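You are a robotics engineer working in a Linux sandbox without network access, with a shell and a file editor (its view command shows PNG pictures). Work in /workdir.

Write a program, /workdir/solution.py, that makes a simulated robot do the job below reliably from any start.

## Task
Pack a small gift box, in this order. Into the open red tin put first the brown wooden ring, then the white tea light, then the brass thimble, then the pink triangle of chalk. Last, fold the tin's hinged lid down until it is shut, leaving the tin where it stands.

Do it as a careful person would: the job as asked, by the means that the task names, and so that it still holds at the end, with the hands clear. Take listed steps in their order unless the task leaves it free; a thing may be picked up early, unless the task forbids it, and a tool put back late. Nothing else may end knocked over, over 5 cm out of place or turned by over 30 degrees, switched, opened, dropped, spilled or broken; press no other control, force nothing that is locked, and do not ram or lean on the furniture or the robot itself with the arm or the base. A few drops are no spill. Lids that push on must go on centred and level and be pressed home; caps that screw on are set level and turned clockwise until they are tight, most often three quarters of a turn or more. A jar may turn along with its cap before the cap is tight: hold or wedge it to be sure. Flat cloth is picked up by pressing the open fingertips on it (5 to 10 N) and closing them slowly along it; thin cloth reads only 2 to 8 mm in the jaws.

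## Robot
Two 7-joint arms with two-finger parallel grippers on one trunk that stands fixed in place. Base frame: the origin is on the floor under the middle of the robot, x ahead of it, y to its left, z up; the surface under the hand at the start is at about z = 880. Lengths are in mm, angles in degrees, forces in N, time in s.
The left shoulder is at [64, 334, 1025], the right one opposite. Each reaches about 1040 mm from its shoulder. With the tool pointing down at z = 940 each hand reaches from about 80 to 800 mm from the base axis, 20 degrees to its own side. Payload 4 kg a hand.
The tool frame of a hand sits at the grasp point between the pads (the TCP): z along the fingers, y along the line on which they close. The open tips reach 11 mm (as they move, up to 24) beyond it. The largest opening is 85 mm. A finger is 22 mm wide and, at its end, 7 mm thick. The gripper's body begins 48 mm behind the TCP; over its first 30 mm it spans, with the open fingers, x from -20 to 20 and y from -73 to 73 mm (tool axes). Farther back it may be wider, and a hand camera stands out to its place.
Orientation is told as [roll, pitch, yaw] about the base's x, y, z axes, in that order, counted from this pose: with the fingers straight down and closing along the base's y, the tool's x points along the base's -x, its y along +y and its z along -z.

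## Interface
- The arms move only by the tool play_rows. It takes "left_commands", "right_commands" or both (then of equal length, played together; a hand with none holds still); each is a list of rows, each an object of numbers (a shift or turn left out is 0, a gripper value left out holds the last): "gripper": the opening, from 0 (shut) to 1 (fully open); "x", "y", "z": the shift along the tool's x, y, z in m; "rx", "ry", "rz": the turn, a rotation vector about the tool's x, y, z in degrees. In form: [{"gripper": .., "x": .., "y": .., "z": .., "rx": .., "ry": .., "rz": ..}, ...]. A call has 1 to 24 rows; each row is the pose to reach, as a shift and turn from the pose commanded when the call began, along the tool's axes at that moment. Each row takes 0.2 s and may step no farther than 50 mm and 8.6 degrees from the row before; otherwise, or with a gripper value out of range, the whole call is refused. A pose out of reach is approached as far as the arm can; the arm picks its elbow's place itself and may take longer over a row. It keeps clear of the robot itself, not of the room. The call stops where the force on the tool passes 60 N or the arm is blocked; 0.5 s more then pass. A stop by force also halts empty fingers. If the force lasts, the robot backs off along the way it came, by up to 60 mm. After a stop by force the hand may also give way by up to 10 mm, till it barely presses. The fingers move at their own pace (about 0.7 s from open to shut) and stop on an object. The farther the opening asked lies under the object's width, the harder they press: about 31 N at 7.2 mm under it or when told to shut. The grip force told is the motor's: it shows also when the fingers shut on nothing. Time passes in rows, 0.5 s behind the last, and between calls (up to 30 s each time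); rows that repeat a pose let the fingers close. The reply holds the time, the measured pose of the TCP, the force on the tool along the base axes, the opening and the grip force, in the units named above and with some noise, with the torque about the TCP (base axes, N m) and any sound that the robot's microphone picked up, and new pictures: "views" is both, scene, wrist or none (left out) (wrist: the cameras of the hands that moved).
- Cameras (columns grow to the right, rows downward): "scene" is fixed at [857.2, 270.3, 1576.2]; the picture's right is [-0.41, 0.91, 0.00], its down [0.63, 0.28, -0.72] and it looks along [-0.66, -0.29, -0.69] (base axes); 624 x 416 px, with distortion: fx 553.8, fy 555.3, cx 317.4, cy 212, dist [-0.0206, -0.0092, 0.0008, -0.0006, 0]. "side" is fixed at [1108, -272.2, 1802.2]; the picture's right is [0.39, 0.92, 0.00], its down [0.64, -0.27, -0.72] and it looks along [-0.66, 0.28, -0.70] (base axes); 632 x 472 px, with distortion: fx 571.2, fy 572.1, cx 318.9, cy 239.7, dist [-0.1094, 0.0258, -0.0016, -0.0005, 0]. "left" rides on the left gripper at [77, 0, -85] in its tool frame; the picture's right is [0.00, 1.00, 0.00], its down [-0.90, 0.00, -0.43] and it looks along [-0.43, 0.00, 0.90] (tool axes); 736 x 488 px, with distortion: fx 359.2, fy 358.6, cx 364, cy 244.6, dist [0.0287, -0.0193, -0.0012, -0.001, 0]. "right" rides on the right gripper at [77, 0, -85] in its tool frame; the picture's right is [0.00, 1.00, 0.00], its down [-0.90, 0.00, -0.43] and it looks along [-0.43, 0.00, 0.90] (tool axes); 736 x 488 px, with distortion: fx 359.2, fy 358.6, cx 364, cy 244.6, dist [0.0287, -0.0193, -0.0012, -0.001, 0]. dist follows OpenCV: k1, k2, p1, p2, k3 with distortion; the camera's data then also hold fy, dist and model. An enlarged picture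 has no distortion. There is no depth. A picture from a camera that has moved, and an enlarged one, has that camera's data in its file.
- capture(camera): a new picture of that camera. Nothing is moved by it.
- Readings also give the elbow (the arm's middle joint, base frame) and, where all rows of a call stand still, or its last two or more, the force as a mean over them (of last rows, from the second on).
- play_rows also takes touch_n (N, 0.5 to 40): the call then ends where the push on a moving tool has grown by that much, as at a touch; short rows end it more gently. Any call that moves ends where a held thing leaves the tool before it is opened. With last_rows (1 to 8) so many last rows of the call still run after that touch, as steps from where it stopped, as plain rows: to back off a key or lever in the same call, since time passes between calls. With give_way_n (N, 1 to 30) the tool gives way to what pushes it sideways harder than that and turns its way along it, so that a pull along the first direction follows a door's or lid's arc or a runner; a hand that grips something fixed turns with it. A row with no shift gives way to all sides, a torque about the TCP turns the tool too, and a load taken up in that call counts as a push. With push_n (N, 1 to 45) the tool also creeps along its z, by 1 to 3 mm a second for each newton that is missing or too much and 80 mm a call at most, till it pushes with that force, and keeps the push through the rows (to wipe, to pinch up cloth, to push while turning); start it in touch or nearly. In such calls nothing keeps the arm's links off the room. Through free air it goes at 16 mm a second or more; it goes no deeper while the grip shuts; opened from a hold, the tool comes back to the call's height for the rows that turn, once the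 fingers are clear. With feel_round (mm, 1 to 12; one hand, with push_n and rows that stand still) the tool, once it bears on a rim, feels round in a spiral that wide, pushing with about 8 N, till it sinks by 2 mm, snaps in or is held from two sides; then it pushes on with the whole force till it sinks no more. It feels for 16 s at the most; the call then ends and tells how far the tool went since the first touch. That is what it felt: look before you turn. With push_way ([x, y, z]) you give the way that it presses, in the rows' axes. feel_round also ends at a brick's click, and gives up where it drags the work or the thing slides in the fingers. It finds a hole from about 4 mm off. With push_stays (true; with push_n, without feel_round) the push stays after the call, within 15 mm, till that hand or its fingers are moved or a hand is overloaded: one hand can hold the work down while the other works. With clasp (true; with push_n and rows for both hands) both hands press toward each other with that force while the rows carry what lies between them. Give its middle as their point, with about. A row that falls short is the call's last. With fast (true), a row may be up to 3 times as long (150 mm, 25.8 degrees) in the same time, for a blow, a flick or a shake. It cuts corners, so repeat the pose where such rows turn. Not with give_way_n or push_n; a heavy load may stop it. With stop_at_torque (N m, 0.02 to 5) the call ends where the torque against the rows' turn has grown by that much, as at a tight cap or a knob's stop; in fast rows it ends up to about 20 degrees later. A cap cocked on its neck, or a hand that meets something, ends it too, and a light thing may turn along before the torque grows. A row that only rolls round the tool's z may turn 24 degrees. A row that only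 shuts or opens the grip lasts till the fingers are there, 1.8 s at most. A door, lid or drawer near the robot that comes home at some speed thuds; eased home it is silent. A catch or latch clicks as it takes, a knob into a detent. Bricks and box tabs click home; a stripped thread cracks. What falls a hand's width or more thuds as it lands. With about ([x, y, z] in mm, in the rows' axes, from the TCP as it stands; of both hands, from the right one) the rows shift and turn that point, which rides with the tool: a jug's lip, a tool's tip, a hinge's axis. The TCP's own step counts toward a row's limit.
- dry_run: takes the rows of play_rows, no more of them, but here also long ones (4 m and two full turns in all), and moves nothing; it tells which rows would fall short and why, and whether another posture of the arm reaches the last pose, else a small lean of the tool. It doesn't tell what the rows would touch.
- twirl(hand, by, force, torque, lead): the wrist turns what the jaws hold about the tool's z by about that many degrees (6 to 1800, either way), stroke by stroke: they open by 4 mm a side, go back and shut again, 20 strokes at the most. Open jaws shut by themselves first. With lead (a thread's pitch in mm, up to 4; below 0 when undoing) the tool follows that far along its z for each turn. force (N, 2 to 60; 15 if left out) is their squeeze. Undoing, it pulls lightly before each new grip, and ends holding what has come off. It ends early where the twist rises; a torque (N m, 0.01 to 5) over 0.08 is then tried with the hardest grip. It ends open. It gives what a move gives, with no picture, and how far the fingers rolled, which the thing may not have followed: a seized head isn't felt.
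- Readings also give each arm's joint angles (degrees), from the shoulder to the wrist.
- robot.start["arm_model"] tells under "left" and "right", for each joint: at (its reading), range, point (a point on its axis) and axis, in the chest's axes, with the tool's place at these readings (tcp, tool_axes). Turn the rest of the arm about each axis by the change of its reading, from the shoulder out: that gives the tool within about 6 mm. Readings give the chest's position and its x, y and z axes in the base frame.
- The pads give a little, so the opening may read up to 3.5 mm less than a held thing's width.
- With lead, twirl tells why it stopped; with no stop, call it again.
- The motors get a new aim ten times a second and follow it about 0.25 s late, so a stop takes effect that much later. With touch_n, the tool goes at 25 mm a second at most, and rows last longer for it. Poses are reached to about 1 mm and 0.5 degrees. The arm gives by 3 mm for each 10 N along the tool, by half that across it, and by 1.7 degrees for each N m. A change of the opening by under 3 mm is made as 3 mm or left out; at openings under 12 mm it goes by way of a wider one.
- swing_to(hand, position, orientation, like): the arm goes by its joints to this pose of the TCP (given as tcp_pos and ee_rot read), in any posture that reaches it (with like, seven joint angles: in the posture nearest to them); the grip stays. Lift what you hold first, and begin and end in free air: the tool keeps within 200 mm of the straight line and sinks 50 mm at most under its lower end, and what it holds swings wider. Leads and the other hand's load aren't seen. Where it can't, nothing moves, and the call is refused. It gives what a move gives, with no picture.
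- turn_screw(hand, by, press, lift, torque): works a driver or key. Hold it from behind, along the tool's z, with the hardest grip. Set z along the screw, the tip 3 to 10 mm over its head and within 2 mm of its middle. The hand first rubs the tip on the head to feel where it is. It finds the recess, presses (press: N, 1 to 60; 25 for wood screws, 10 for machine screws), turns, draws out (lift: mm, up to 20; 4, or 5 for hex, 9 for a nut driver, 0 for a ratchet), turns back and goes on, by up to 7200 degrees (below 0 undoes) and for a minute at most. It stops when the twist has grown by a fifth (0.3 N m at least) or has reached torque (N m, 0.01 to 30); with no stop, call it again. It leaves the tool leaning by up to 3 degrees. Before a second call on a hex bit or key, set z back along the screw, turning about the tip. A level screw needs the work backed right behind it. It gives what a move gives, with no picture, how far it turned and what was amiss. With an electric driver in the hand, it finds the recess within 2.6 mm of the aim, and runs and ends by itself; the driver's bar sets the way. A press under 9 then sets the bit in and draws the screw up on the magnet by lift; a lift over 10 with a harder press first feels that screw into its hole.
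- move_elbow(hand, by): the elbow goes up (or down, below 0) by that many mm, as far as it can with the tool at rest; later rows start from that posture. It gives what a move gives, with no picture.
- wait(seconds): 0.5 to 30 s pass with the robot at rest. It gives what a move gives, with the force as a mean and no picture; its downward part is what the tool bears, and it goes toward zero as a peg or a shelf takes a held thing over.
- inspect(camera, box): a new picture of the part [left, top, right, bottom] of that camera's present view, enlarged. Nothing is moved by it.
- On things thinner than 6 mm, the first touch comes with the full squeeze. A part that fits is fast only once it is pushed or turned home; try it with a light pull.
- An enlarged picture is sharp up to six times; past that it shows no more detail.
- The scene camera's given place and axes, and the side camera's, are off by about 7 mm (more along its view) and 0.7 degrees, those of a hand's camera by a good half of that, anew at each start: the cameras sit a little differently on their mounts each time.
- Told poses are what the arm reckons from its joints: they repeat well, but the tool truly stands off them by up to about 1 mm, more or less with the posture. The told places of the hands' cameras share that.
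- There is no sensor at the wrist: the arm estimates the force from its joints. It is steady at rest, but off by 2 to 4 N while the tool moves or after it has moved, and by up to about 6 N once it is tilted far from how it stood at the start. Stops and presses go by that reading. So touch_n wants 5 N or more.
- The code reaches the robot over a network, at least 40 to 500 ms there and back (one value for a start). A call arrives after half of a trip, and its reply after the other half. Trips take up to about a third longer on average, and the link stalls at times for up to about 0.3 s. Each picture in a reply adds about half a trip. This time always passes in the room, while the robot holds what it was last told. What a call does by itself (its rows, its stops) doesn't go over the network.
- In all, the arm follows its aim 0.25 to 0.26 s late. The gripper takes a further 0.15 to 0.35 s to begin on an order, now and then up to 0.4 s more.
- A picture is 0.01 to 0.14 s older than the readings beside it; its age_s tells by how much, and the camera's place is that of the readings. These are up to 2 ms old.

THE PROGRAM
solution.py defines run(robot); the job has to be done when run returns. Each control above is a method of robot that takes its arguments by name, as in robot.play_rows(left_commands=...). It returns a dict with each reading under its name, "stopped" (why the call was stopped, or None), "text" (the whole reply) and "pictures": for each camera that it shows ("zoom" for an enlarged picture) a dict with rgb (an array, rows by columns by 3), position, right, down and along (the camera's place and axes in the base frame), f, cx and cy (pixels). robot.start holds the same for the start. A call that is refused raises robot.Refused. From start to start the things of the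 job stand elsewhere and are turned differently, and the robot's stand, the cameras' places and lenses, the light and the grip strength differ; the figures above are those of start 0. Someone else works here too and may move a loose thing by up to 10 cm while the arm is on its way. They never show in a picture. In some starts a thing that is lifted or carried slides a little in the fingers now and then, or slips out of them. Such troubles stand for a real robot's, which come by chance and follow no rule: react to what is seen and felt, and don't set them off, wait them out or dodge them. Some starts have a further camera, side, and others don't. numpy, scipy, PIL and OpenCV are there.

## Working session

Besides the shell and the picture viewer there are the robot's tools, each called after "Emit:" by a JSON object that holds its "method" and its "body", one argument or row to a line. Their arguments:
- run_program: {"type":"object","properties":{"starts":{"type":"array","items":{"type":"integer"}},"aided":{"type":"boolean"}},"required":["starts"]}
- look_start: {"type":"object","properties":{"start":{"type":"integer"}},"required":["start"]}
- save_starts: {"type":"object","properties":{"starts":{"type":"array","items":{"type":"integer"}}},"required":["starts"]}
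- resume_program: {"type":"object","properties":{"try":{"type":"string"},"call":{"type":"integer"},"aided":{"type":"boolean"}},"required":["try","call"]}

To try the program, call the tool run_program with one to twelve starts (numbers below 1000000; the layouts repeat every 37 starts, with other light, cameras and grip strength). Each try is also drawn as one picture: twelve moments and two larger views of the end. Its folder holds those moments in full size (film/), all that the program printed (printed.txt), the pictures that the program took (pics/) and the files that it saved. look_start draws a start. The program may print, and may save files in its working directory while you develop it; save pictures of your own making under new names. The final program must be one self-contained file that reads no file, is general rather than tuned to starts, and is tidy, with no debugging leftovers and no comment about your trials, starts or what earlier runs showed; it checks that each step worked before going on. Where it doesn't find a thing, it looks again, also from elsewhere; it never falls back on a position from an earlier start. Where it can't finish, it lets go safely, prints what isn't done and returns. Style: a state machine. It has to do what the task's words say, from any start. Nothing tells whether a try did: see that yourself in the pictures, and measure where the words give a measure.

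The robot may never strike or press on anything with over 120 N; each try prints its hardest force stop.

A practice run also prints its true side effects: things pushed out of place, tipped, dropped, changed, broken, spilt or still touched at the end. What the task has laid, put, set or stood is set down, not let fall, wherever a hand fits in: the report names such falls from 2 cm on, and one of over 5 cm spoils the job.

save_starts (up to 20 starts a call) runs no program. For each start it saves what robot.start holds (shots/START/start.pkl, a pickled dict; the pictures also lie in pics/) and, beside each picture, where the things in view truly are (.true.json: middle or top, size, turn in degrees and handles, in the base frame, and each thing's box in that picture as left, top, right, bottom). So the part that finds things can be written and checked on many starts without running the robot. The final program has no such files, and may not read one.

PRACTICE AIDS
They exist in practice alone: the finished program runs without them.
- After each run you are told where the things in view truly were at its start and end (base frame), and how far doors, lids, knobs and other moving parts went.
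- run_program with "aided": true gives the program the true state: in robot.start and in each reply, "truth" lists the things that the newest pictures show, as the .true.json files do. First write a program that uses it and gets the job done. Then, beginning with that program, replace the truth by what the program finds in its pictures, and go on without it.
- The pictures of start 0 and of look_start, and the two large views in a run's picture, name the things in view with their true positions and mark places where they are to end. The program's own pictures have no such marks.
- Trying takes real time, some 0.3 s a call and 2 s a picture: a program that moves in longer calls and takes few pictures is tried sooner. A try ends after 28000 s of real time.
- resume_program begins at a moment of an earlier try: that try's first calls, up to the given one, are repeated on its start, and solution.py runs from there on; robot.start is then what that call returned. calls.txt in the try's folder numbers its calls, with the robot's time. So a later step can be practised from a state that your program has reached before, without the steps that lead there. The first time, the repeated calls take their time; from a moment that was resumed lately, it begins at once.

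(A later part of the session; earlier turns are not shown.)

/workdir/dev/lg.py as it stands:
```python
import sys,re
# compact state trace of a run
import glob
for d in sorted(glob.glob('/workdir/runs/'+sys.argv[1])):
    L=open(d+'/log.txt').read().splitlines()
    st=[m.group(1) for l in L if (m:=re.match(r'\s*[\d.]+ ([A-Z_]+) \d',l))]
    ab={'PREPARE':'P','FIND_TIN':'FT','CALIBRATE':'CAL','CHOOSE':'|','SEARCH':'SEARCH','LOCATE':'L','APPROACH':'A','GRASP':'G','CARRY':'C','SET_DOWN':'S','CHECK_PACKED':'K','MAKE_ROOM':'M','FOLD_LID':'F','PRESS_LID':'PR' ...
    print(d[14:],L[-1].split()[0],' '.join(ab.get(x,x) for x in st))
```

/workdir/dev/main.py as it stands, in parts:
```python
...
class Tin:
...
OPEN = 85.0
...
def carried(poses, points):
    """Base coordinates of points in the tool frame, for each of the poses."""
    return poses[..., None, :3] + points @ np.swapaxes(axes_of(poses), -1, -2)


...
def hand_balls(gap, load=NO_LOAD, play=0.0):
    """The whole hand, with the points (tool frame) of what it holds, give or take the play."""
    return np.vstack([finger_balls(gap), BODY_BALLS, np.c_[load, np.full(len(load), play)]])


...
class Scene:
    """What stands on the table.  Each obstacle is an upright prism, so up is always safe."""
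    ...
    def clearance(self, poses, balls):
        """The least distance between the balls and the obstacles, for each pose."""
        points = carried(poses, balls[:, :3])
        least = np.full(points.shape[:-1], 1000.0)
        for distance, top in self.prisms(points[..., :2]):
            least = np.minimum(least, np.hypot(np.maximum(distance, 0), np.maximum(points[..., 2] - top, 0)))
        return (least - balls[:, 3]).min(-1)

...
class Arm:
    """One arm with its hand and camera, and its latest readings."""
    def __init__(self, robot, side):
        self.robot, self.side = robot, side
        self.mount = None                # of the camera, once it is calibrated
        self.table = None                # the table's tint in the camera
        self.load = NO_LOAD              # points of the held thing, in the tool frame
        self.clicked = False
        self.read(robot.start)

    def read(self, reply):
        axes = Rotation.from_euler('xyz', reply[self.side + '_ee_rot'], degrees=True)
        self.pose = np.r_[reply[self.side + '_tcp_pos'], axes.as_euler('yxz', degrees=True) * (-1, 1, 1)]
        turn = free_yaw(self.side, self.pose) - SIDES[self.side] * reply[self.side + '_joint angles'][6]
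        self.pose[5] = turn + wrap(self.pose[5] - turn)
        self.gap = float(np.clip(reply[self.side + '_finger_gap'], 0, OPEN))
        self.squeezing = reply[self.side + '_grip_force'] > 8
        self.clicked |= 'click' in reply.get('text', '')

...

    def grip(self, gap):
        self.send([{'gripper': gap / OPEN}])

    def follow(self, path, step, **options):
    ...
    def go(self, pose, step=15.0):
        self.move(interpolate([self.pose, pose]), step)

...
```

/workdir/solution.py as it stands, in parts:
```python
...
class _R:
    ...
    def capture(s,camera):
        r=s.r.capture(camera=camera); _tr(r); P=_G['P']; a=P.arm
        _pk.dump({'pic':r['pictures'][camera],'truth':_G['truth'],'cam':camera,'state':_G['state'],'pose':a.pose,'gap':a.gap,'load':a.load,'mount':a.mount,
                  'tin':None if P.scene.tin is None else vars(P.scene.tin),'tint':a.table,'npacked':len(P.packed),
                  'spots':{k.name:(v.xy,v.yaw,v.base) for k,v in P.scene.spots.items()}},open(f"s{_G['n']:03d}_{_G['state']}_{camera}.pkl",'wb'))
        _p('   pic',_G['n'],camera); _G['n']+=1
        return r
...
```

View /workdir/runs/016_start25/film.png

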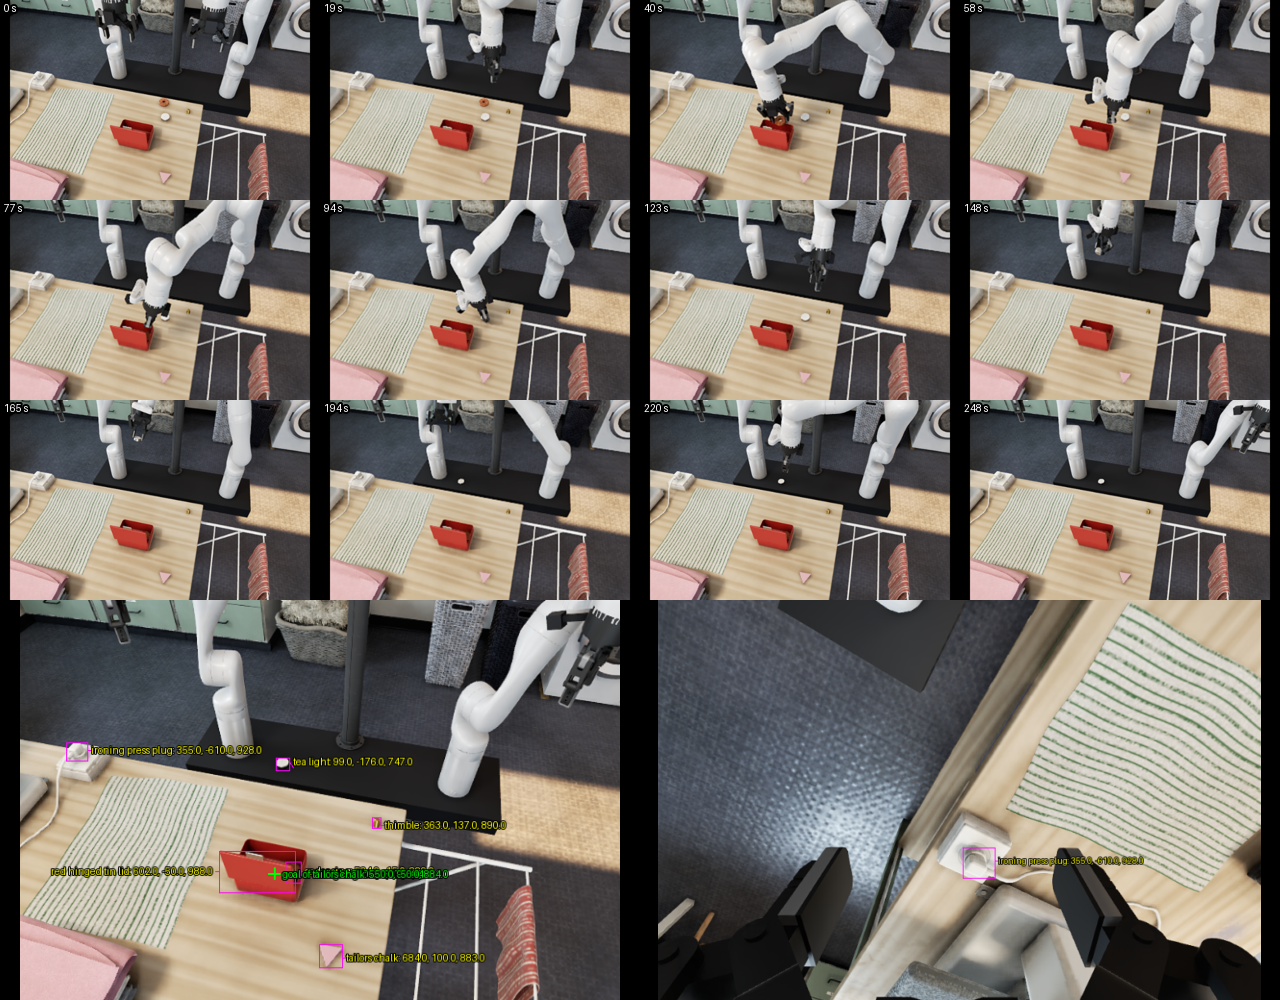

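```bash
cd /workdir/dev; cat gr.py; for r in 016_start20 016_start25 016_start9; do echo $r; awk '/GRASP [0-9]/{g=1} /CHECK_PACKED|RECOVER/{g=0; print ""} g&&/gap/{for(i=1;i<=NF;i++) if($i=="gap") printf "%s/%s ", $(i+1), $(i+2)}' ../runs/$r/log.txt | grep -v '^$'; done; python lg.py '016_start20' ; python lg.py '016_start9'
```

```text
import sys,re,glob
for d in sorted(glob.glob('/workdir/runs/'+sys.argv[1])):
    L=open(d+'/log.txt').read().splitlines(); out=[]; st=None; n=0
    for l in L:
        m=re.match(r'\s*[\d.]+ ([A-Z_]+) (\d)',l)
        if m: st,k=m.groups(); continue
        m=re.match(r'\s*[\d.]+    [lr] 1  .*gap ([\d.]+) ([\d.]+)',l)
        if m and st=='GRASP' and (float(m.group(2))>3 or 'left the tool' in l): out.append(f'{"RLTC"[int(k)]} {m.group(1)}/{m.group(2)}')
        if m and st=='MAKE_ROOM' and float(m.group(1))<1: out.append(f'shut {m.group(2)}')
    print(d[14:],', '.join(out))
016_start20
63.2/0.1 63.2/0.0 63.2/0.1 63.2/0.0 47.7/22.5 47.7/22.7 47.7/22.8 47.7/22.8 47.7/22.7 47.7/22.6 47.7/22.1 54.4/0.1 54.4/0.1 
53.5/0.0 53.5/0.1 53.5/0.1 53.5/0.1 37.6/22.2 37.6/21.9 37.6/21.5 37.6/21.5 37.6/21.7 37.6/21.8 37.6/21.9 43.3/0.0 43.3/0.1 
33.2/0.0 33.2/0.1 33.2/0.1 16.0/18.0 16.0/19.1 16.0/19.2 16.0/19.1 16.0/18.9 16.0/18.9 22.9/0.0 22.9/0.1 
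56.7/0.0 56.7/0.4 56.7/0.0 38.9/20.1 38.9/20.0 36.3/0.0 
56.5/0.0 56.5/0.1 56.7/1.2 56.5/1.1 38.4/19.9 38.4/19.3 38.4/19.9 38.4/20.1 38.4/19.8 38.4/19.6 38.4/19.2 46.4/0.1 46.4/0.0 
016_start25
63.3/0.1 63.3/0.0 63.6/0.3 63.3/0.0 47.7/19.3 47.7/18.9 47.7/19.3 47.7/19.2 47.7/19.0 47.7/19.0 47.7/19.5 53.6/0.2 53.6/0.2 
53.3/0.1 53.3/0.1 53.3/0.1 53.3/0.1 36.6/7.3 53.3/0.0 
53.3/0.1 53.3/0.1 53.6/0.2 53.3/0.0 36.6/7.8 53.3/0.0 
53.3/0.1 53.3/0.0 53.3/0.0 53.3/0.1 36.6/8.1 36.6/7.6 
016_start9
63.2/0.1 63.2/0.0 63.2/0.0 63.2/0.0 46.8/20.3 46.8/20.0 46.8/20.1 46.8/19.4 46.8/19.5 46.8/20.1 52.8/0.0 52.8/0.1 
54.1/0.0 54.1/0.7 54.1/0.0 36.9/19.1 36.9/19.0 36.9/18.7 36.9/18.8 36.4/16.3 36.4/16.5 36.4/16.2 36.4/16.7 36.4/15.9 36.4/16.5 43.7/0.1 43.7/0.1 
32.8/0.1 32.8/0.1 32.8/0.6 32.8/0.1 16.4/16.2 16.4/20.7 14.3/42.3 14.3/42.8 14.3/42.6 14.3/43.0 14.3/42.5 14.3/43.1 23.1/0.1 23.1/0.2 
55.9/0.0 55.9/0.1 55.9/0.3 55.9/0.2 38.7/20.9 38.7/20.8 38.7/20.2 38.7/20.7 38.7/20.8 38.7/20.0 43.9/0.1 46.8/0.0 
016_start20 271.0 P FT CAL | L A G C S K M | L A G C S K | L A G C S K | L A L A G C RECOVER | L A G C S K | F PR KL end
016_start9 259.0 P FT CAL | L A G C S K M | L A A G C S K | L A G C S K | L A G C S K | F PR KL end
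```

```bash
cd /workdir/runs; sed -n '/SET_DOWN 0/,/APPROACH 1/p' 016_start9/log.txt | cut -c1-200; sed -n '/GRASP 2/,/CHOOSE 3/p' 016_start9/log.txt | cut -c1-200; grep -n "def \|tin" /workdir/dev/lg.py | head
```

```text
  44.6 SET_DOWN 0 tin [499.5 -49.3   0.2  91.8]
  48.0    l 13 {'touch_n': 6.0} [485.3, -43.0, 922.5] [8.4, 0.0, 0.3] F [0.0, -0.3, 1.0] gap 46.8 19.5 j [ 35  47 -21  62  21  81 124]  
  50.4    l 9 {'touch_n': 6.0} [485.5, -42.8, 909.7] [7.6, -0.1, 0.3] F [0.6, -0.2, 2.5] gap 46.8 20.1 j [ 34  47 -22  64  21  78 124] stopped in row 9 (left hand): TOUCH; the commanded pose now lies 
  51.9    l 1  [485.5, -42.9, 909.7] [7.6, -0.1, 0.3] F [0.6, -0.7, 1.8] gap 52.8 0.0 j [ 34  47 -22  64  21  78 124]  
  54.5    l 10  [484.7, -42.9, 983.8] [8.2, 0.0, 0.3] F [-0.2, 0.2, 1.1] gap 52.8 0.1 j [ 35  44 -22  55  20  90 126]  
  54.5 CHECK_PACKED 0 tin [499.5 -49.3   0.2  91.8]
  58.8    l 18  [477.5, 9.7, 1012.8] [0.1, 10.2, 104.8] F [0.1, 0.8, 1.0] gap 52.8 0.0 j [29 26 -6 80 -4 66 42]  
  58.8    pic 10 left
  58.8      fit [500.1 -48.2   0.3  92. ] 0.98
  58.8      see ring (array([484.5, -40.2]), -140, 884.0, 0.0) [0.85] (array([485., -40.]), 889.0, 0, 'err', 0.5)
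  58.8      see thimble (array([448.7,  44. ]), 0, 880.0, 0.0) [0.64] (array([450.,  41.]), 890.0, 0, 'err', 3.2)
  58.8      see chalk (array([361.8,  38.6]), 228, 880.0, 0.0) [0.89] (array([364.4,  40.2]), 883.0, 0, 'err', 3.1)
  58.8 MAKE_ROOM 1 tin [500.1 -48.2   0.3  92. ]
  60.9    l 1  [477.7, 9.6, 1012.5] [0.1, 10.2, 104.9] F [-0.1, 1.0, 1.0] gap 0.0 34.7 j [29 26 -6 80 -4 66 42]  
  65.0    l 17  [484.3, -73.4, 979.6] [-6.0, -0.2, -0.1] F [0.3, -0.2, 1.6] gap 0.0 34.7 j [ 27  41 -29  65  15  74 128]  
  68.2    l 13 {'touch_n': 6.0} [484.9, -72.3, 922.9] [-5.9, -0.1, 0.6] F [-0.6, -0.6, 1.2] gap 0.0 35.0 j [ 27  43 -28  71  16  66 126]  
  70.1    l 6 {'touch_n': 6.0} [484.7, -74.2, 912.1] [-5.9, -0.1, 0.0] F [-0.6, -0.6, 2.0] gap 0.0 34.7 j [ 27  44 -28  71  17  64 126]  
  73.0    l 12 {'touch_n': 6.0} [484.4, -42.0, 911.1] [0.0, 0.2, 0.7] F [-1.3, 0.0, 3.7] gap 0.0 34.4 j [ 28  44 -25  71  18  69 126]  
  74.0    l 2  [484.7, -47.6, 911.2] [0.1, 0.2, 0.1] F [-1.3, -0.1, 3.4] gap 0.0 34.3 j [ 29  44 -25  70  18  70 126]  
  76.0    l 7  [483.9, -47.7, 978.3] [-0.1, 0.2, 0.1] F [0.3, 0.2, 1.2] gap 0.0 34.6 j [ 29  41 -26  63  17  79 127]  
  79.7    l 15  [494.8, 13.0, 1012.4] [0.0, 10.2, 90.2] F [-1.2, 0.2, 1.5] gap 0.0 34.6 j [ 25  29 -10  75  -4  70  57]  
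  79.7    pic 11 left
  79.7      fit [499.8 -48.4   0.3  92.1] 0.98
  79.7      see ring None [0.36] (array([486., -15.]), 889.0, 0, 'err', 25.5)
  79.7      see ring (array([485.1, -14.9]), 0, 884.0, 0.0) [0.84] (array([486., -15.]), 889.0, 0, 'err', 0.9)
  79.7 CHOOSE 1 tin [499.8 -48.4   0.3  92.1]
  79.7 LOCATE 1 tin [499.8 -48.4   0.3  92.1]
  83.5    l 14  [594.7, 46.5, 1075.4] [0.2, -0.3, 59.9] F [0.1, 0.6, 1.4] gap 0.0 34.6 j [ 25  46 -12  33   9 102  89]  
  83.5    pic 12 left
  83.5      fit [499.6 -50.3   1.   92.3] 0.94
  83.5      see light (array([594.9,  17.3]), 0, 880.0, 0.0) [0.98] (array([595.,  17.]), 887.0, 0, 'err', 0.3)
  83.5      see thimble (array([448.1,  40.9]), 0, 880.0, 0.0) [0.68] (array([450.,  41.]), 890.0, 0, 'err', 1.9)
  85.4    l 4  [616.9, 80.8, 1066.8] [-15.3, 9.4, 42.3] F [-1.2, 1.3, 0.5] gap 0.0 34.3 j [  7  37 -21  55  -2  80 114]  
  85.4    pic 13 left
  85.4      fit [499.4 -50.3   0.1  91.2] 0.89
  85.4      see light (array([594.8,  17.6]), 0, 880.0, 0.0) [0.99] (array([595.,  17.]), 887.0, 0, 'err', 0.7)
  85.4      see thimble None [0.31] (array([450.,  41.]), 890.0, 0, 'err', 9.2)
  85.4 APPROACH 1 tin [499.8 -48.4   0.3  92.1]
 152.1 GRASP 2 tin [499.6 -44.1   0.3  92.1]
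 153.1    l 1  [449.8, 48.6, 951.3] [0.0, -20.2, -89.9] F [-0.8, 0.1, 2.0] gap 32.8 0.1 j [ 39  23  21 101 -34  55 -91]  
 155.3    l 8 {'touch_n': 6.0} [449.8, 48.7, 917.3] [0.0, -20.2, -89.9] F [-1.2, 0.2, 0.9] gap 32.8 0.1 j [ 38  26  19 104 -36  50 -88]  
 157.7    l 8 {'touch_n': 6.0} [449.9, 49.7, 905.1] [0.0, -19.5, -89.9] F [-1.5, 0.6, 2.9] gap 32.8 0.6 j [ 38  27  19 104 -37  48 -87] stopped in row 8 (left hand): TOUCH; the commanded pose now lies
 158.7    l 2  [449.5, 48.2, 909.8] [0.1, -20.2, -90.4] F [-1.3, 0.6, 1.7] gap 32.8 0.1 j [ 37  27  18 104 -37  49 -86]  
 158.7    pic 22 left
 158.7      see thimble (array([449.4,  41. ]), 0, 880.0, 0.0) [0.66] (array([450.,  41.]), 890.0, 0, 'err', 0.6)
 160.1    l 1  [449.5, 48.3, 909.9] [0.1, -20.2, -90.4] F [-1.4, 0.7, 1.7] gap 16.4 16.2 j [ 37  27  18 104 -37  49 -86]  
 161.4    l 4  [450.1, 48.9, 940.4] [-0.2, -19.9, -89.7] F [0.2, 1.5, 1.7] gap 16.4 20.7 j [ 38  24  20 102 -34  53 -91]  
 161.4 CARRY 2 tin [499.6 -44.1   0.3  92.1]
 166.6    l 22  [403.3, -3.4, 999.4] [3.5, -19.7, -167.4] F [0.0, 0.6, 0.8] gap 14.3 42.3 j [ 35  33   4  74 -18  86 -42]  
 171.6    l 22  [429.8, -36.4, 972.3] [9.0, -19.6, 78.1] F [0.8, -0.3, 0.7] gap 14.3 42.8 j [ 44  48 -15  51  19 102  44]  
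 176.2    l 20  [519.1, -22.1, 984.2] [12.7, -19.5, -4.0] F [0.2, -0.3, 0.6] gap 14.3 42.6 j [ 34  39 -29  72  42  76 113]  
 176.2    pic 23 left
 176.2      fit [499.6 -45.6   0.3  88. ] 0.97
 176.2 SET_DOWN 2 tin [499.6 -44.1   0.3  92.1]
 179.6    l 13 {'touch_n': 6.0} [518.8, -22.9, 927.1] [12.7, -19.5, -4.0] F [0.3, -0.9, 0.4] gap 14.3 43.0 j [ 34  42 -28  77  45  69 108]  
 181.8    l 9 {'touch_n': 6.0} [518.4, -22.9, 920.0] [12.7, -19.5, -4.0] F [1.0, -0.8, 1.1] gap 14.3 42.5 j [ 34  42 -28  78  45  68 107] stopped in row 8 (left hand): TOUCH; the commanded pose now li
 183.2    l 5 {'touch_n': 6.0} [518.5, -22.8, 920.0] [12.7, -19.5, -4.0] F [1.0, -0.7, 0.8] gap 14.3 43.1 j [ 34  42 -28  78  45  68 107] stopped in row 4 (left hand): TOUCH; the commanded pose now li
 184.4    l 1  [519.3, -22.1, 919.8] [12.7, -19.5, -4.0] F [1.2, -1.1, 0.5] gap 23.1 0.1 j [ 34  42 -28  78  45  68 107]  
 186.8    l 9  [517.9, -22.3, 989.3] [13.0, -19.9, -4.2] F [1.2, -1.0, 1.3] gap 23.1 0.2 j [ 34  39 -29  72  43  77 113]  
 186.8 CHECK_PACKED 2 tin [499.6 -44.1   0.3  92.1]
 191.6    l 21  [478.4, 14.3, 1012.1] [0.3, 9.9, 104.8] F [-0.8, 0.7, 0.5] gap 23.1 0.1 j [ 21  27 -19  80   2  67  37]  
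 191.6    pic 24 left
 191.6      fit [499.3 -43.8   0.2  92.1] 0.99
 191.6      see ring (array([484.7, -10.3]), 0, 884.0, 0.0) [0.84] (array([486., -11.]), 889.0, 0, 'err', 1.5)
 191.6      see light (array([517.2, -67.6]), 131, 884.0, 0.0) [1.0] (array([517., -68.]), 891.0, 0, 'err', 0.5)
 191.6      see thimble (array([528.4, -13.8]), 90, 884.0, 0.0) [0.64, 0.46] (array([529., -15.]), 894.0, 0, 'err', 1.4)
 191.6      see chalk (array([362.3,  41.3]), 232, 880.0, 0.0) [0.92] (array([364.4,  40.2]), 883.0, 0, 'err', 2.4)
 191.6 CHOOSE 3 tin [499.3 -43.8   0.2  92.1]
```

```bash
cd /workdir/runs; sed -n '/APPROACH 1/,/GRASP 2/p' 016_start9/log.txt | cut -c1-200 | head -70
```

```text
  85.4 APPROACH 1 tin [499.8 -48.4   0.3  92.1]
  87.3    l 1  [616.8, 80.5, 1066.7] [-15.3, 9.4, 42.4] F [-1.3, 1.2, 0.7] gap 54.1 0.0 j [  7  37 -21  55  -2  80 114]  
  92.5    l 22  [603.6, 40.3, 974.5] [-2.4, 6.8, 171.8] F [0.0, -0.8, 1.1] gap 54.1 0.1 j [ 38  42  18  60  -8  74 -16]  
  95.3    l 11  [597.9, 21.1, 948.0] [0.1, -14.1, -129.4] F [0.0, 0.6, 1.0] gap 54.1 0.1 j [ 30  51  20  48 -28  89 -65]  
  95.3    pic 14 left
  95.3      see light (array([594.1,  16.6]), 0, 880.0, 0.0) [0.99] (array([595.,  17.]), 887.0, 0, 'err', 1.0)
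  95.3      see thimble (array([446.6,  40.6]), 0, 880.0, 0.0) [0.63] (array([450.,  41.]), 890.0, 0, 'err', 3.4)
  95.3      see chalk (array([360.4,  39.8]), 229, 880.0, 0.0) [0.89] (array([364.4,  40.2]), 883.0, 0, 'err', 4.1)
  95.3      see light (array([594.1,  16.6]), 0, 880.0, 0.0) [0.99] (array([595.,  17.]), 887.0, 0, 'err', 1.0)
  95.3 APPROACH 1 tin [499.8 -48.4   0.3  92.1]
  96.6    l 2  [599.5, 22.9, 948.1] [0.2, -20.0, -130.1] F [0.6, 1.1, 0.5] gap 54.1 0.0 j [ 26  53  18  45 -32  92 -63]  
  96.6    pic 15 left
  96.6      see light (array([594.2,  16.7]), 0, 880.0, 0.0) [0.99] (array([595.,  17.]), 887.0, 0, 'err', 0.8)
  96.6      see thimble (array([446.8,  40.9]), 0, 880.0, 0.0) [0.63] (array([450.,  41.]), 890.0, 0, 'err', 3.2)
  96.6      see chalk (array([360.1,  39.3]), 230, 880.0, 0.0) [0.89] (array([364.4,  40.2]), 883.0, 0, 'err', 4.3)
  96.6      see light (array([594.2,  16.7]), 0, 880.0, 0.0) [0.99] (array([595.,  17.]), 887.0, 0, 'err', 0.8)
  96.6 GRASP 1 tin [499.8 -48.4   0.3  92.1]
  99.0    l 8 {'touch_n': 6.0} [599.2, 22.7, 913.9] [-0.3, -19.9, -130.3] F [-1.0, 0.1, 0.7] gap 54.1 0.0 j [ 26  55  17  48 -32  88 -61]  
 101.2    l 8 {'touch_n': 6.0} [599.6, 22.7, 901.7] [-0.2, -19.9, -129.9] F [-2.0, 1.9, 5.8] gap 54.1 0.7 j [ 27  55  17  50 -32  87 -61]  
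 102.2    l 2  [598.8, 21.9, 903.8] [0.3, -20.4, -130.0] F [-1.1, 1.3, 0.6] gap 54.1 0.0 j [ 26  55  17  50 -32  86 -60]  
 102.2    pic 16 left
 102.2      see light (array([592.9,  15.5]), 0, 880.0, 0.0) [0.99] (array([595.,  17.]), 887.0, 0, 'err', 2.6)
 103.8    l 1  [598.9, 22.2, 904.4] [0.3, -20.5, -130.0] F [-1.7, 1.2, 2.6] gap 36.9 19.1 j [ 26  55  17  50 -32  86 -61]  
 105.4    l 5  [599.2, 22.7, 937.6] [0.2, -20.0, -130.0] F [-1.1, 0.5, 0.8] gap 36.9 19.0 j [ 26  53  17  46 -32  90 -63]  
 105.4 CARRY 1 tin [499.8 -48.4   0.3  92.1]
 110.5    l 22  [479.8, 105.1, 937.4] [-0.6, -19.9, -138.3] F [-1.1, 1.3, 1.3] gap 36.9 18.7 j [ 28  36  17  82 -26  78 -45]  
 115.5    l 22  [492.6, 38.6, 1022.7] [-5.2, -19.9, 136.8] F [0.5, 0.0, 0.8] gap 36.9 18.8 j [ 39  47   4  43   5 109   9]  
 120.5    l 22  [506.5, -40.7, 1085.3] [-11.1, -19.6, 35.9] F [0.4, -0.3, 0.8] gap 36.4 16.3 j [ 41  28 -14  68  27  74  88]  
 122.7    l 8  [509.5, -65.7, 1057.8] [-12.6, -19.6, 4.4] F [0.5, 0.8, 0.3] gap 36.4 16.5 j [ 29  26 -25  77  22  58 120]  
 122.7    pic 17 left
 122.7      fit [499.3 -48.7   0.3  91.9] 0.97
 122.7 SET_DOWN 1 tin [499.8 -48.4   0.3  92.1]
 123.7    l 1  [511.0, -65.7, 1058.3] [-12.6, -19.6, 4.4] F [0.3, 0.8, 0.3] gap 36.4 16.2 j [ 29  27 -25  77  22  58 120]  
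 128.7    l 22 {'touch_n': 6.0} [511.7, -66.0, 962.0] [-12.6, -19.6, 4.4] F [0.5, -0.8, 0.4] gap 36.4 16.7 j [ 30  31 -22  88  27  43 114]  
 130.9    l 8 {'touch_n': 6.0} [510.1, -65.3, 926.7] [-12.8, -19.4, 4.8] F [0.7, -0.3, 0.7] gap 36.4 15.9 j [ 31  33 -20  92  29  38 111]  
 133.3    l 9 {'touch_n': 6.0} [510.5, -65.9, 912.2] [-12.8, -19.5, 4.8] F [-0.2, -1.3, 3.4] gap 36.4 16.5 j [ 32  34 -20  93  30  36 110]  
 134.3    l 1  [510.4, -66.0, 912.1] [-12.7, -19.5, 4.8] F [-0.2, -1.6, 4.0] gap 43.7 0.1 j [ 32  34 -20  93  30  36 110]  
 136.9    l 10  [511.1, -64.7, 987.6] [-13.0, -19.7, 4.9] F [0.6, -0.1, 0.3] gap 43.7 0.1 j [ 29  29 -24  86  26  46 115]  
 136.9 CHECK_PACKED 1 tin [499.8 -48.4   0.3  92.1]
 141.2    l 18  [478.6, 11.0, 1012.7] [-0.2, 10.1, 104.8] F [-0.4, 0.2, 0.8] gap 43.7 0.0 j [29 26 -6 80 -4 66 42]  
 141.2    pic 18 left
 141.2      fit [499.6 -44.1   0.3  92.1] 0.98
 141.2      see ring (array([484.9, -10.6]), 0, 884.0, 0.0) [0.84] (array([486., -11.]), 889.0, 0, 'err', 1.2)
 141.2      see light (array([517.5, -67.8]), 131, 884.0, 0.0) [1.0] (array([517., -68.]), 891.0, 0, 'err', 0.5)
 141.2      see thimble None [0.48] (array([450.,  41.]), 890.0, 0, 'err', 3.2)
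 141.2      see thimble None [0.48] (array([450.,  41.]), 890.0, 0, 'err', 2.4)
 141.2      see chalk (array([362.7,  41.2]), 232, 880.0, 0.0) [0.92] (array([364.4,  40.2]), 883.0, 0, 'err', 2.0)
 141.2 CHOOSE 2 tin [499.6 -44.1   0.3  92.1]
 141.2 LOCATE 2 tin [499.6 -44.1   0.3  92.1]
 142.9    l 4  [447.2, 68.6, 1074.6] [0.2, 0.0, 119.8] F [0.4, -0.2, 1.5] gap 43.7 0.0 j [33 22 -1 74  0 84 26]  
 142.9    pic 19 left
 142.9      fit [500.4 -45.4   0.3  92.1] 0.98
 142.9      see thimble (array([449.7,  42.1]), 0, 880.0, 0.0) [0.7] (array([450.,  41.]), 890.0, 0, 'err', 1.1)
 142.9      see chalk (array([363.7,  40. ]), 230, 880.0, 0.0) [0.92] (array([364.4,  40.2]), 883.0, 0, 'err', 0.7)
 144.4    l 3  [402.0, 68.7, 1066.7] [-15.2, 9.6, 117.4] F [0.4, -0.1, 1.0] gap 43.7 0.0 j [43  7 -3 98 14 62 10]  
 144.4    pic 20 left
 144.4      fit [500.1 -45.5   0.5  91.1] 0.92
 144.4      see thimble (array([449.7,  42. ]), 0, 880.0, 0.0) [0.69] (array([450.,  41.]), 890.0, 0, 'err', 1.1)
 144.4      see chalk (array([362.9,  40.1]), 232, 880.0, 0.0) [0.92] (array([364.4,  40.2]), 883.0, 0, 'err', 1.5)
 144.4 APPROACH 2 tin [499.6 -44.1   0.3  92.1]
 145.8    l 1  [402.2, 68.6, 1066.8] [-15.1, 9.6, 117.4] F [0.8, -0.1, 1.0] gap 32.5 0.1 j [43  7 -3 98 14 62 10]  
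 150.9    l 22  [445.9, 52.2, 961.8] [2.9, -13.6, -104.3] F [0.4, 0.5, 1.0] gap 32.8 0.1 j [ 42  23  20  96 -25  59 -87]  
 152.1    l 3  [449.2, 50.4, 951.3] [0.0, -20.2, -90.3] F [-0.9, -0.4, 2.4] gap 32.5 0.0 j [ 38  23  20 101 -34  55 -91]  
 152.1    pic 21 left
 152.1      see thimble (array([449.7,  40.7]), 0, 880.0, 0.0) [0.76] (array([450.,  41.]), 890.0, 0, 'err', 0.4)
 152.1      see chalk (array([362.3,  39.3]), 230, 880.0, 0.0) [0.91] (array([364.4,  40.2]), 883.0, 0, 'err', 2.2)
 152.1      see thimble (array([449.7,  40.7]), 0, 880.0, 0.0) [0.76] (array([450.,  41.]), 890.0, 0, 'err', 0.4)
 152.1 GRASP 2 tin [499.6 -44.1   0.3  92.1]
```

```bash
cd /workdir/dev; python - <<'EOF'
s=open('main.py').read()
def rep(a,b,n=1):
    global s
    assert s.count(a)==n,(a,s.count(a))
    s=s.replace(a,b)
rep('''        self.clicked = False
        self.read(robot.start)
''','''        self.clicked = False
        self.asked = OPEN                # the opening
        self.read(robot.start)
''')
rep('''reply[self.side + '_grip_force'] > 8
''','''reply[self.side + '_grip_force'] > 3 or self.gap > self.asked + 1.5
''')
rep('''    def grip(self, gap):
''','''    def grip(self, gap):
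        self.asked = gap
''')
open('main.py','w').write(s)
EOF
grep -n "13[0-9]\.\|12[0-9]\.\|141\." ../runs/016_start9/calls.txt | cut -c1-120 | head -30
```

```text
62:62 120.5 s play_rows
63:63 122.7 s play_rows
64:64 122.8 s capture
65:65 123.7 s play_rows
66:66 128.7 s play_rows
67:67 130.9 s play_rows
68:68 133.3 s play_rows
69:69 134.3 s play_rows
70:70 136.9 s play_rows
71:71 141.2 s play_rows
72:72 141.2 s capture
```

```bash
cd /workdir/dev; (cat main.py; cat <<'EOF'

def run(robot):
    np.set_printoptions(precision=1,suppress=True)
    a=Arm(robot,'left')
    def show(tag):
        r=robot.capture(camera='scene'); t=r['truth']; t=t.get('things',t) if isinstance(t,dict) else t
        print(tag,a.pose,a.gap,[(x['name'][-8:],x['centre']) for x in t if 'tin' in x['name'] or 'light' in x['name']])
    show('start')
    p=np.array([510.4,-66,912.1,19.5,-12.7,4.8])
    for z in (950,935,927,920,915,912):
        a.go(np.r_[p[:2],z,p[3:]],4); show(z)
    a.grip(43.5); show('open')
    robot.inspect(camera='scene',box=[150,130,400,330])
    for z in (920,930,945,965,987):
        a.go(np.r_[p[:2],z,p[3:]],8); show(z)
EOF
) > ../solution.py
```

```text
(no output)
```

Emit:
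{"method": "resume_program", "body": {
  "try": "016_start9",
  "call": 66,
  "aided": true
}}

```text
start 9: the program crashed; ended at 129 s after 1 calls; force stops 0; side effects: tealight is still touched; picture: runs/017_start9/film.png
truly, at the start (base frame, mm): cedar ring middle [331.0, -32.0, 885.0], turned -59.0 degrees; red hinged tin top [500.0, -50.0, 884.0], turned -90.0 degrees; tea light middle [595.0, 17.0, 887.0], turned 30.0 degrees; thimble middle [450.0, 41.0, 890.0], turned -160.0 degrees; tailors chalk middle [371.0, 39.0, 883.0], turned -100.0 degrees; red hinged tin lid middle [551.0, -50.0, 988.0], turned to 92.0 degrees (shut 0.0, open 105.0); striped tea towel middle [499.0, -360.0, 881.0], its own corners [[719.0, -496.0, 881.0], [691.0, -196.0, 881.0], [289.0, -230.0, 881.0], [318.0, -530.0, 881.0]], 100% lying open; red hinged tin middle [500.0, -50.0, 910.0], turned -90.0 degrees
truly, at the end (base frame, mm): cedar ring middle [486.0, -15.0, 889.0], turned 160.0 degrees; red hinged tin top [500.0, -50.0, 884.0], turned -90.0 degrees; tea light middle [518.0, -70.0, 945.0], turned 164.0 degrees; thimble middle [450.0, 41.0, 890.0], turned -160.0 degrees; tailors chalk middle [371.0, 39.0, 883.0], turned -100.0 degrees; red hinged tin lid middle [551.0, -50.0, 988.0], turned to 92.0 degrees (shut 0.0, open 105.0); red hinged tin middle [500.0, -50.0, 910.0], turned -90.0 degrees; striped tea towel middle [499.0, -360.0, 881.0], its own corners [[719.0, -496.0, 881.0], [691.0, -196.0, 881.0], [289.0, -230.0, 881.0], [318.0, -530.0, 881.0]], 100% lying open; ironing press plug middle [305.0, -610.0, 928.0], turned 90.0 degrees; folded hand towel middle [837.0, -323.0, 932.0], turned 90.0 degrees; folded hand towel middle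 [838.0, -327.0, 966.0], its own corners [[759.0, -438.0, 985.0], [735.0, -428.0, 978.0], [931.0, -431.0, 963.0], [913.0, -435.0, 971.0]], 19% lying open; folded hand towel middle [841.0, -319.0, 897.0], turned 88.0 degrees
truly, parts that move: red hinged tin lid turns from 0 (shut) to 105 (open) degrees: 92 at the start, 92 to 92 on the way, 92 at the end
Traceback (most recent call last):
  File "solution.py", line 1308, in run
    show('start')
    ~~~~^^^^^^^^^
  File "solution.py", line 1307, in show
    print(tag,a.pose,a.gap,[(x['name'][-8:],x['centre']) for x in t if 'tin' in x['name'] or 'light' in x['name']])
                                            ~^^^^^^^^^^
KeyError: 'centre'
```

```bash
cd /workdir; sed -i "s/x\['centre'\]) for x in t if 'tin' in x\['name'\] or/x.get('centre')) for x in t if x['name']=='red hinged tin lid' or 'ring' in x['name'] or/" solution.py
```

```text
(no output)
```

Emit:
{"method": "resume_program", "body": {
  "try": "016_start9",
  "call": 66,
  "aided": true
}}

```text
start 9: the program ran to its end; ended at 144 s after 26 calls; force stops 0; side effects: none; picture: runs/018_start9/film.png
truly, at the start (base frame, mm): cedar ring middle [331.0, -32.0, 885.0], turned -59.0 degrees; red hinged tin top [500.0, -50.0, 884.0], turned -90.0 degrees; tea light middle [595.0, 17.0, 887.0], turned 30.0 degrees; thimble middle [450.0, 41.0, 890.0], turned -160.0 degrees; tailors chalk middle [371.0, 39.0, 883.0], turned -100.0 degrees; red hinged tin lid middle [551.0, -50.0, 988.0], turned to 92.0 degrees (shut 0.0, open 105.0); striped tea towel middle [499.0, -360.0, 881.0], its own corners [[719.0, -496.0, 881.0], [691.0, -196.0, 881.0], [289.0, -230.0, 881.0], [318.0, -530.0, 881.0]], 100% lying open;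 red hinged tin middle [500.0, -50.0, 910.0], turned -90.0 degrees
truly, at the end (base frame, mm): cedar ring middle [486.0, -15.0, 889.0], turned 160.0 degrees; red hinged tin top [500.0, -50.0, 884.0], turned -90.0 degrees; tea light middle [517.0, -71.0, 891.0], turned 170.0 degrees; thimble middle [450.0, 41.0, 890.0], turned -160.0 degrees; tailors chalk middle [371.0, 39.0, 883.0], turned -100.0 degrees; red hinged tin lid middle [551.0, -50.0, 988.0], turned to 92.0 degrees (shut 0.0, open 105.0); red hinged tin middle [500.0, -50.0, 910.0], turned -90.0 degrees; striped tea towel middle [499.0, -360.0, 881.0], its own corners [[719.0, -496.0, 881.0], [691.0, -196.0, 881.0], [289.0, -230.0, 881.0], [318.0, -530.0, 881.0]], 100% lying open; ironing press plug middle [305.0, -610.0, 928.0], turned 90.0 degrees; folded hand towel middle [838.0, -327.0, 966.0], its own corners [[759.0, -438.0, 985.0], [735.0, -428.0, 978.0], [931.0, -431.0, 963.0], [913.0, -435.0, 971.0]], 19% lying open; folded hand towel middle [837.0, -323.0, 932.0], turned 90.0 degrees; folded hand towel middle [841.0, -319.0, 897.0], turned 88.0 degrees
truly, parts that move: red hinged tin lid turns from 0 (shut) to 105 (open) degrees: 92 at the start, 92 to 92 on the way, 92 at the end
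start [511.5 -66.1 961.8  20.  -11.9   0.1] 36.4 [('dar ring', [486.0, -15.0, 889.0]), ('ea light', [518.0, -70.0, 945.0]), (' tin lid', [551.0, -50.0, 988.0])]
950 [510.3 -65.5 950.4  19.4 -12.9   5.3] 36.4 [('dar ring', [486.0, -15.0, 889.0]), ('ea light', [517.0, -69.0, 934.0]), (' tin lid', [551.0, -50.0, 988.0])]
935 [509.9 -66.4 934.7  19.4 -12.9   4.7] 36.4 [('dar ring', [486.0, -15.0, 889.0]), ('ea light', [517.0, -70.0, 918.0]), (' tin lid', [551.0, -50.0, 988.0])]
927 [510.6 -65.2 927.1  19.8 -12.5   4.7] 36.4 [('dar ring', [486.0, -15.0, 889.0]), ('ea light', [517.0, -69.0, 910.0]), (' tin lid', [551.0, -50.0, 988.0])]
920 [510.  -66.  919.7  19.3 -12.6   4.7] 36.4 [('dar ring', [486.0, -15.0, 889.0]), ('ea light', [517.0, -70.0, 903.0]), (' tin lid', [551.0, -50.0, 988.0])]
915 [510.8 -66.5 915.   19.4 -12.5   4.8] 36.4 [('dar ring', [486.0, -15.0, 889.0]), ('ea light', [518.0, -70.0, 898.0]), (' tin lid', [551.0, -50.0, 988.0])]
912 [510.1 -65.9 912.7  19.7 -12.9   4.6] 36.4 [('dar ring', [486.0, -15.0, 889.0]), ('ea light', [517.0, -70.0, 896.0]), (' tin lid', [551.0, -50.0, 988.0])]
open [510.2 -65.9 912.7  19.7 -12.9   4.6] 43.7 [('dar ring', [486.0, -15.0, 889.0]), ('ea light', [517.0, -71.0, 891.0]), (' tin lid', [551.0, -50.0, 988.0])]
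920 [510.5 -66.6 919.8  19.4 -12.6   5.2] 43.7 [('dar ring', [486.0, -15.0, 889.0]), ('ea light', [517.0, -71.0, 891.0]), (' tin lid', [551.0, -50.0, 988.0])]
930 [510.8 -64.7 929.7  19.6 -12.9   4.6] 43.7 [('dar ring', [486.0, -15.0, 889.0]), ('ea light', [517.0, -71.0, 891.0]), (' tin lid', [551.0, -50.0, 988.0])]
945 [510.4 -66.7 945.4  19.5 -12.7   4.7] 43.7 [('dar ring', [486.0, -15.0, 889.0]), ('ea light', [517.0, -71.0, 891.0]), (' tin lid', [551.0, -50.0, 988.0])]
965 [509.9 -65.7 964.9  19.4 -12.6   4.7] 43.7 [('dar ring', [486.0, -15.0, 889.0]), ('ea light', [517.0, -71.0, 891.0]), (' tin lid', [551.0, -50.0, 988.0])]
987 [510.4 -66.  987.8  19.5 -12.7   5.2] 43.7 [('dar ring', [486.0, -15.0, 889.0]), ('ea light', [517.0, -71.0, 891.0]), (' tin lid', [551.0, -50.0, 988.0])]
```

```bash
cd /workdir/dev; (cat main.py; cat <<'EOF'

def run(robot):
    r=robot.capture(camera='scene'); t=r['truth']; t=t.get('things',t) if isinstance(t,dict) else t
    print([(x['name'][-8:],x.get('centre')) for x in t if x['name']=='red hinged tin lid' or 'ring' in x['name'] or 'light' in x['name']])
    robot.inspect(camera='scene',box=[150,130,400,330])
EOF
) > ../solution.py
```

```text
(no output)
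```

Emit:
{"method": "resume_program", "body": {
  "try": "016_start9",
  "call": 69,
  "aided": true
}}

```text
start 9: the program ran to its end; ended at 135 s after 2 calls; force stops 0; side effects: tin is still touched; picture: runs/019_start9/film.png
truly, at the start (base frame, mm): cedar ring middle [331.0, -32.0, 885.0], turned -59.0 degrees; red hinged tin top [500.0, -50.0, 884.0], turned -90.0 degrees; tea light middle [595.0, 17.0, 887.0], turned 30.0 degrees; thimble middle [450.0, 41.0, 890.0], turned -160.0 degrees; tailors chalk middle [371.0, 39.0, 883.0], turned -100.0 degrees; red hinged tin lid middle [551.0, -50.0, 988.0], turned to 92.0 degrees (shut 0.0, open 105.0); striped tea towel middle [499.0, -360.0, 881.0], its own corners [[719.0, -496.0, 881.0], [691.0, -196.0, 881.0], [289.0, -230.0, 881.0], [318.0, -530.0, 881.0]], 100% lying open; red hinged tin middle [500.0, -50.0, 910.0], turned -90.0 degrees
truly, at the end (base frame, mm): cedar ring middle [486.0, -11.0, 889.0], turned 160.0 degrees; red hinged tin top [499.0, -46.0, 884.0], turned -90.0 degrees; tea light middle [517.0, -68.0, 891.0], turned 165.0 degrees; thimble middle [450.0, 41.0, 890.0], turned -160.0 degrees; tailors chalk middle [371.0, 39.0, 883.0], turned -100.0 degrees; red hinged tin lid middle [551.0, -46.0, 988.0], turned to 92.0 degrees (shut 0.0, open 105.0); red hinged tin middle [499.0, -46.0, 910.0], turned -90.0 degrees; striped tea towel middle [499.0, -360.0, 881.0], its own corners [[719.0, -496.0, 881.0], [691.0, -196.0, 881.0], [289.0, -230.0, 881.0], [318.0, -530.0, 881.0]], 100% lying open; ironing press plug middle [305.0, -610.0, 928.0], turned 90.0 degrees; folded hand towel middle [837.0, -323.0, 932.0], turned 90.0 degrees; folded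 hand towel middle [841.0, -319.0, 897.0], turned 88.0 degrees; folded hand towel middle [838.0, -327.0, 966.0], its own corners [[759.0, -438.0, 985.0], [735.0, -428.0, 978.0], [931.0, -431.0, 963.0], [913.0, -435.0, 971.0]], 19% lying open
truly, parts that move: red hinged tin lid turns from 0 (shut) to 105 (open) degrees: 92 at the start, 92 to 92 on the way, 92 at the end
[('dar ring', [486.0, -11.0, 889.0]), ('ea light', [517.0, -68.0, 891.0]), (' tin lid', [551.0, -46.0, 988.0])]
```

```bash
cd /workdir/dev; cat > /tmp/c.py <<'EOF'
import sys; sys.path.insert(0,'/workdir/dev')
from main import *
np.set_printoptions(precision=1,suppress=True,linewidth=200)
for tin in (Tin(500,-50,0,92),Tin(499.8,-48.4,.3,92)):
  sc=Scene(tin)
  for gap in (36.4,43.5):
    p=np.array([510.5,-65.9,912.2,19.5,-12.8,4.8]); b=hand_balls(gap)
    c=np.array([sc.clearance(p,b[i:i+1]) for i in range(len(b))]); o=np.argsort(c)[:3]
    for i in o: print(gap,c[i].round(1),b[i],carried(p,b[i:i+1,:3])[0])
EOF
python /tmp/c.py; ls ../runs/019_start9/pics
```

```text
36.4 3.1 [  9.  -43.5 -28.4   6. ] [ 495.7 -104.4  945. ]
36.4 3.6 [  7.5 -43.5 -28.4   6. ] [ 497.1 -104.2  945.5]
36.4 7.1 [  9.  -45.9 -34.8   6. ] [ 493.7 -105.6  951.4]
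43.5 1.9 [  9.  -47.  -29.3   6. ] [ 495.7 -107.7  946.7]
43.5 2.5 [  7.5 -47.  -29.3   6. ] [ 497.1 -107.5  947.2]
43.5 4.7 [  7.5 -41.  -27.2   6. ] [ 497.3 -102.   943.8]
36.4 1.8 [  9.  -43.5 -28.4   6. ] [ 495.7 -104.4  945. ]
36.4 2.3 [  7.5 -43.5 -28.4   6. ] [ 497.1 -104.2  945.5]
36.4 5.9 [  7.5 -37.5 -26.3   6. ] [497.4 -98.8 942.2]
43.5 1.2 [  9.  -47.  -29.3   6. ] [ 495.7 -107.7  946.7]
43.5 1.7 [  7.5 -47.  -29.3   6. ] [ 497.1 -107.5  947.2]
43.5 3.2 [  7.5 -41.  -27.2   6. ] [ 497.3 -102.   943.8]
091_scene.json
091_scene.png
092_zoom.json
092_zoom.png
```

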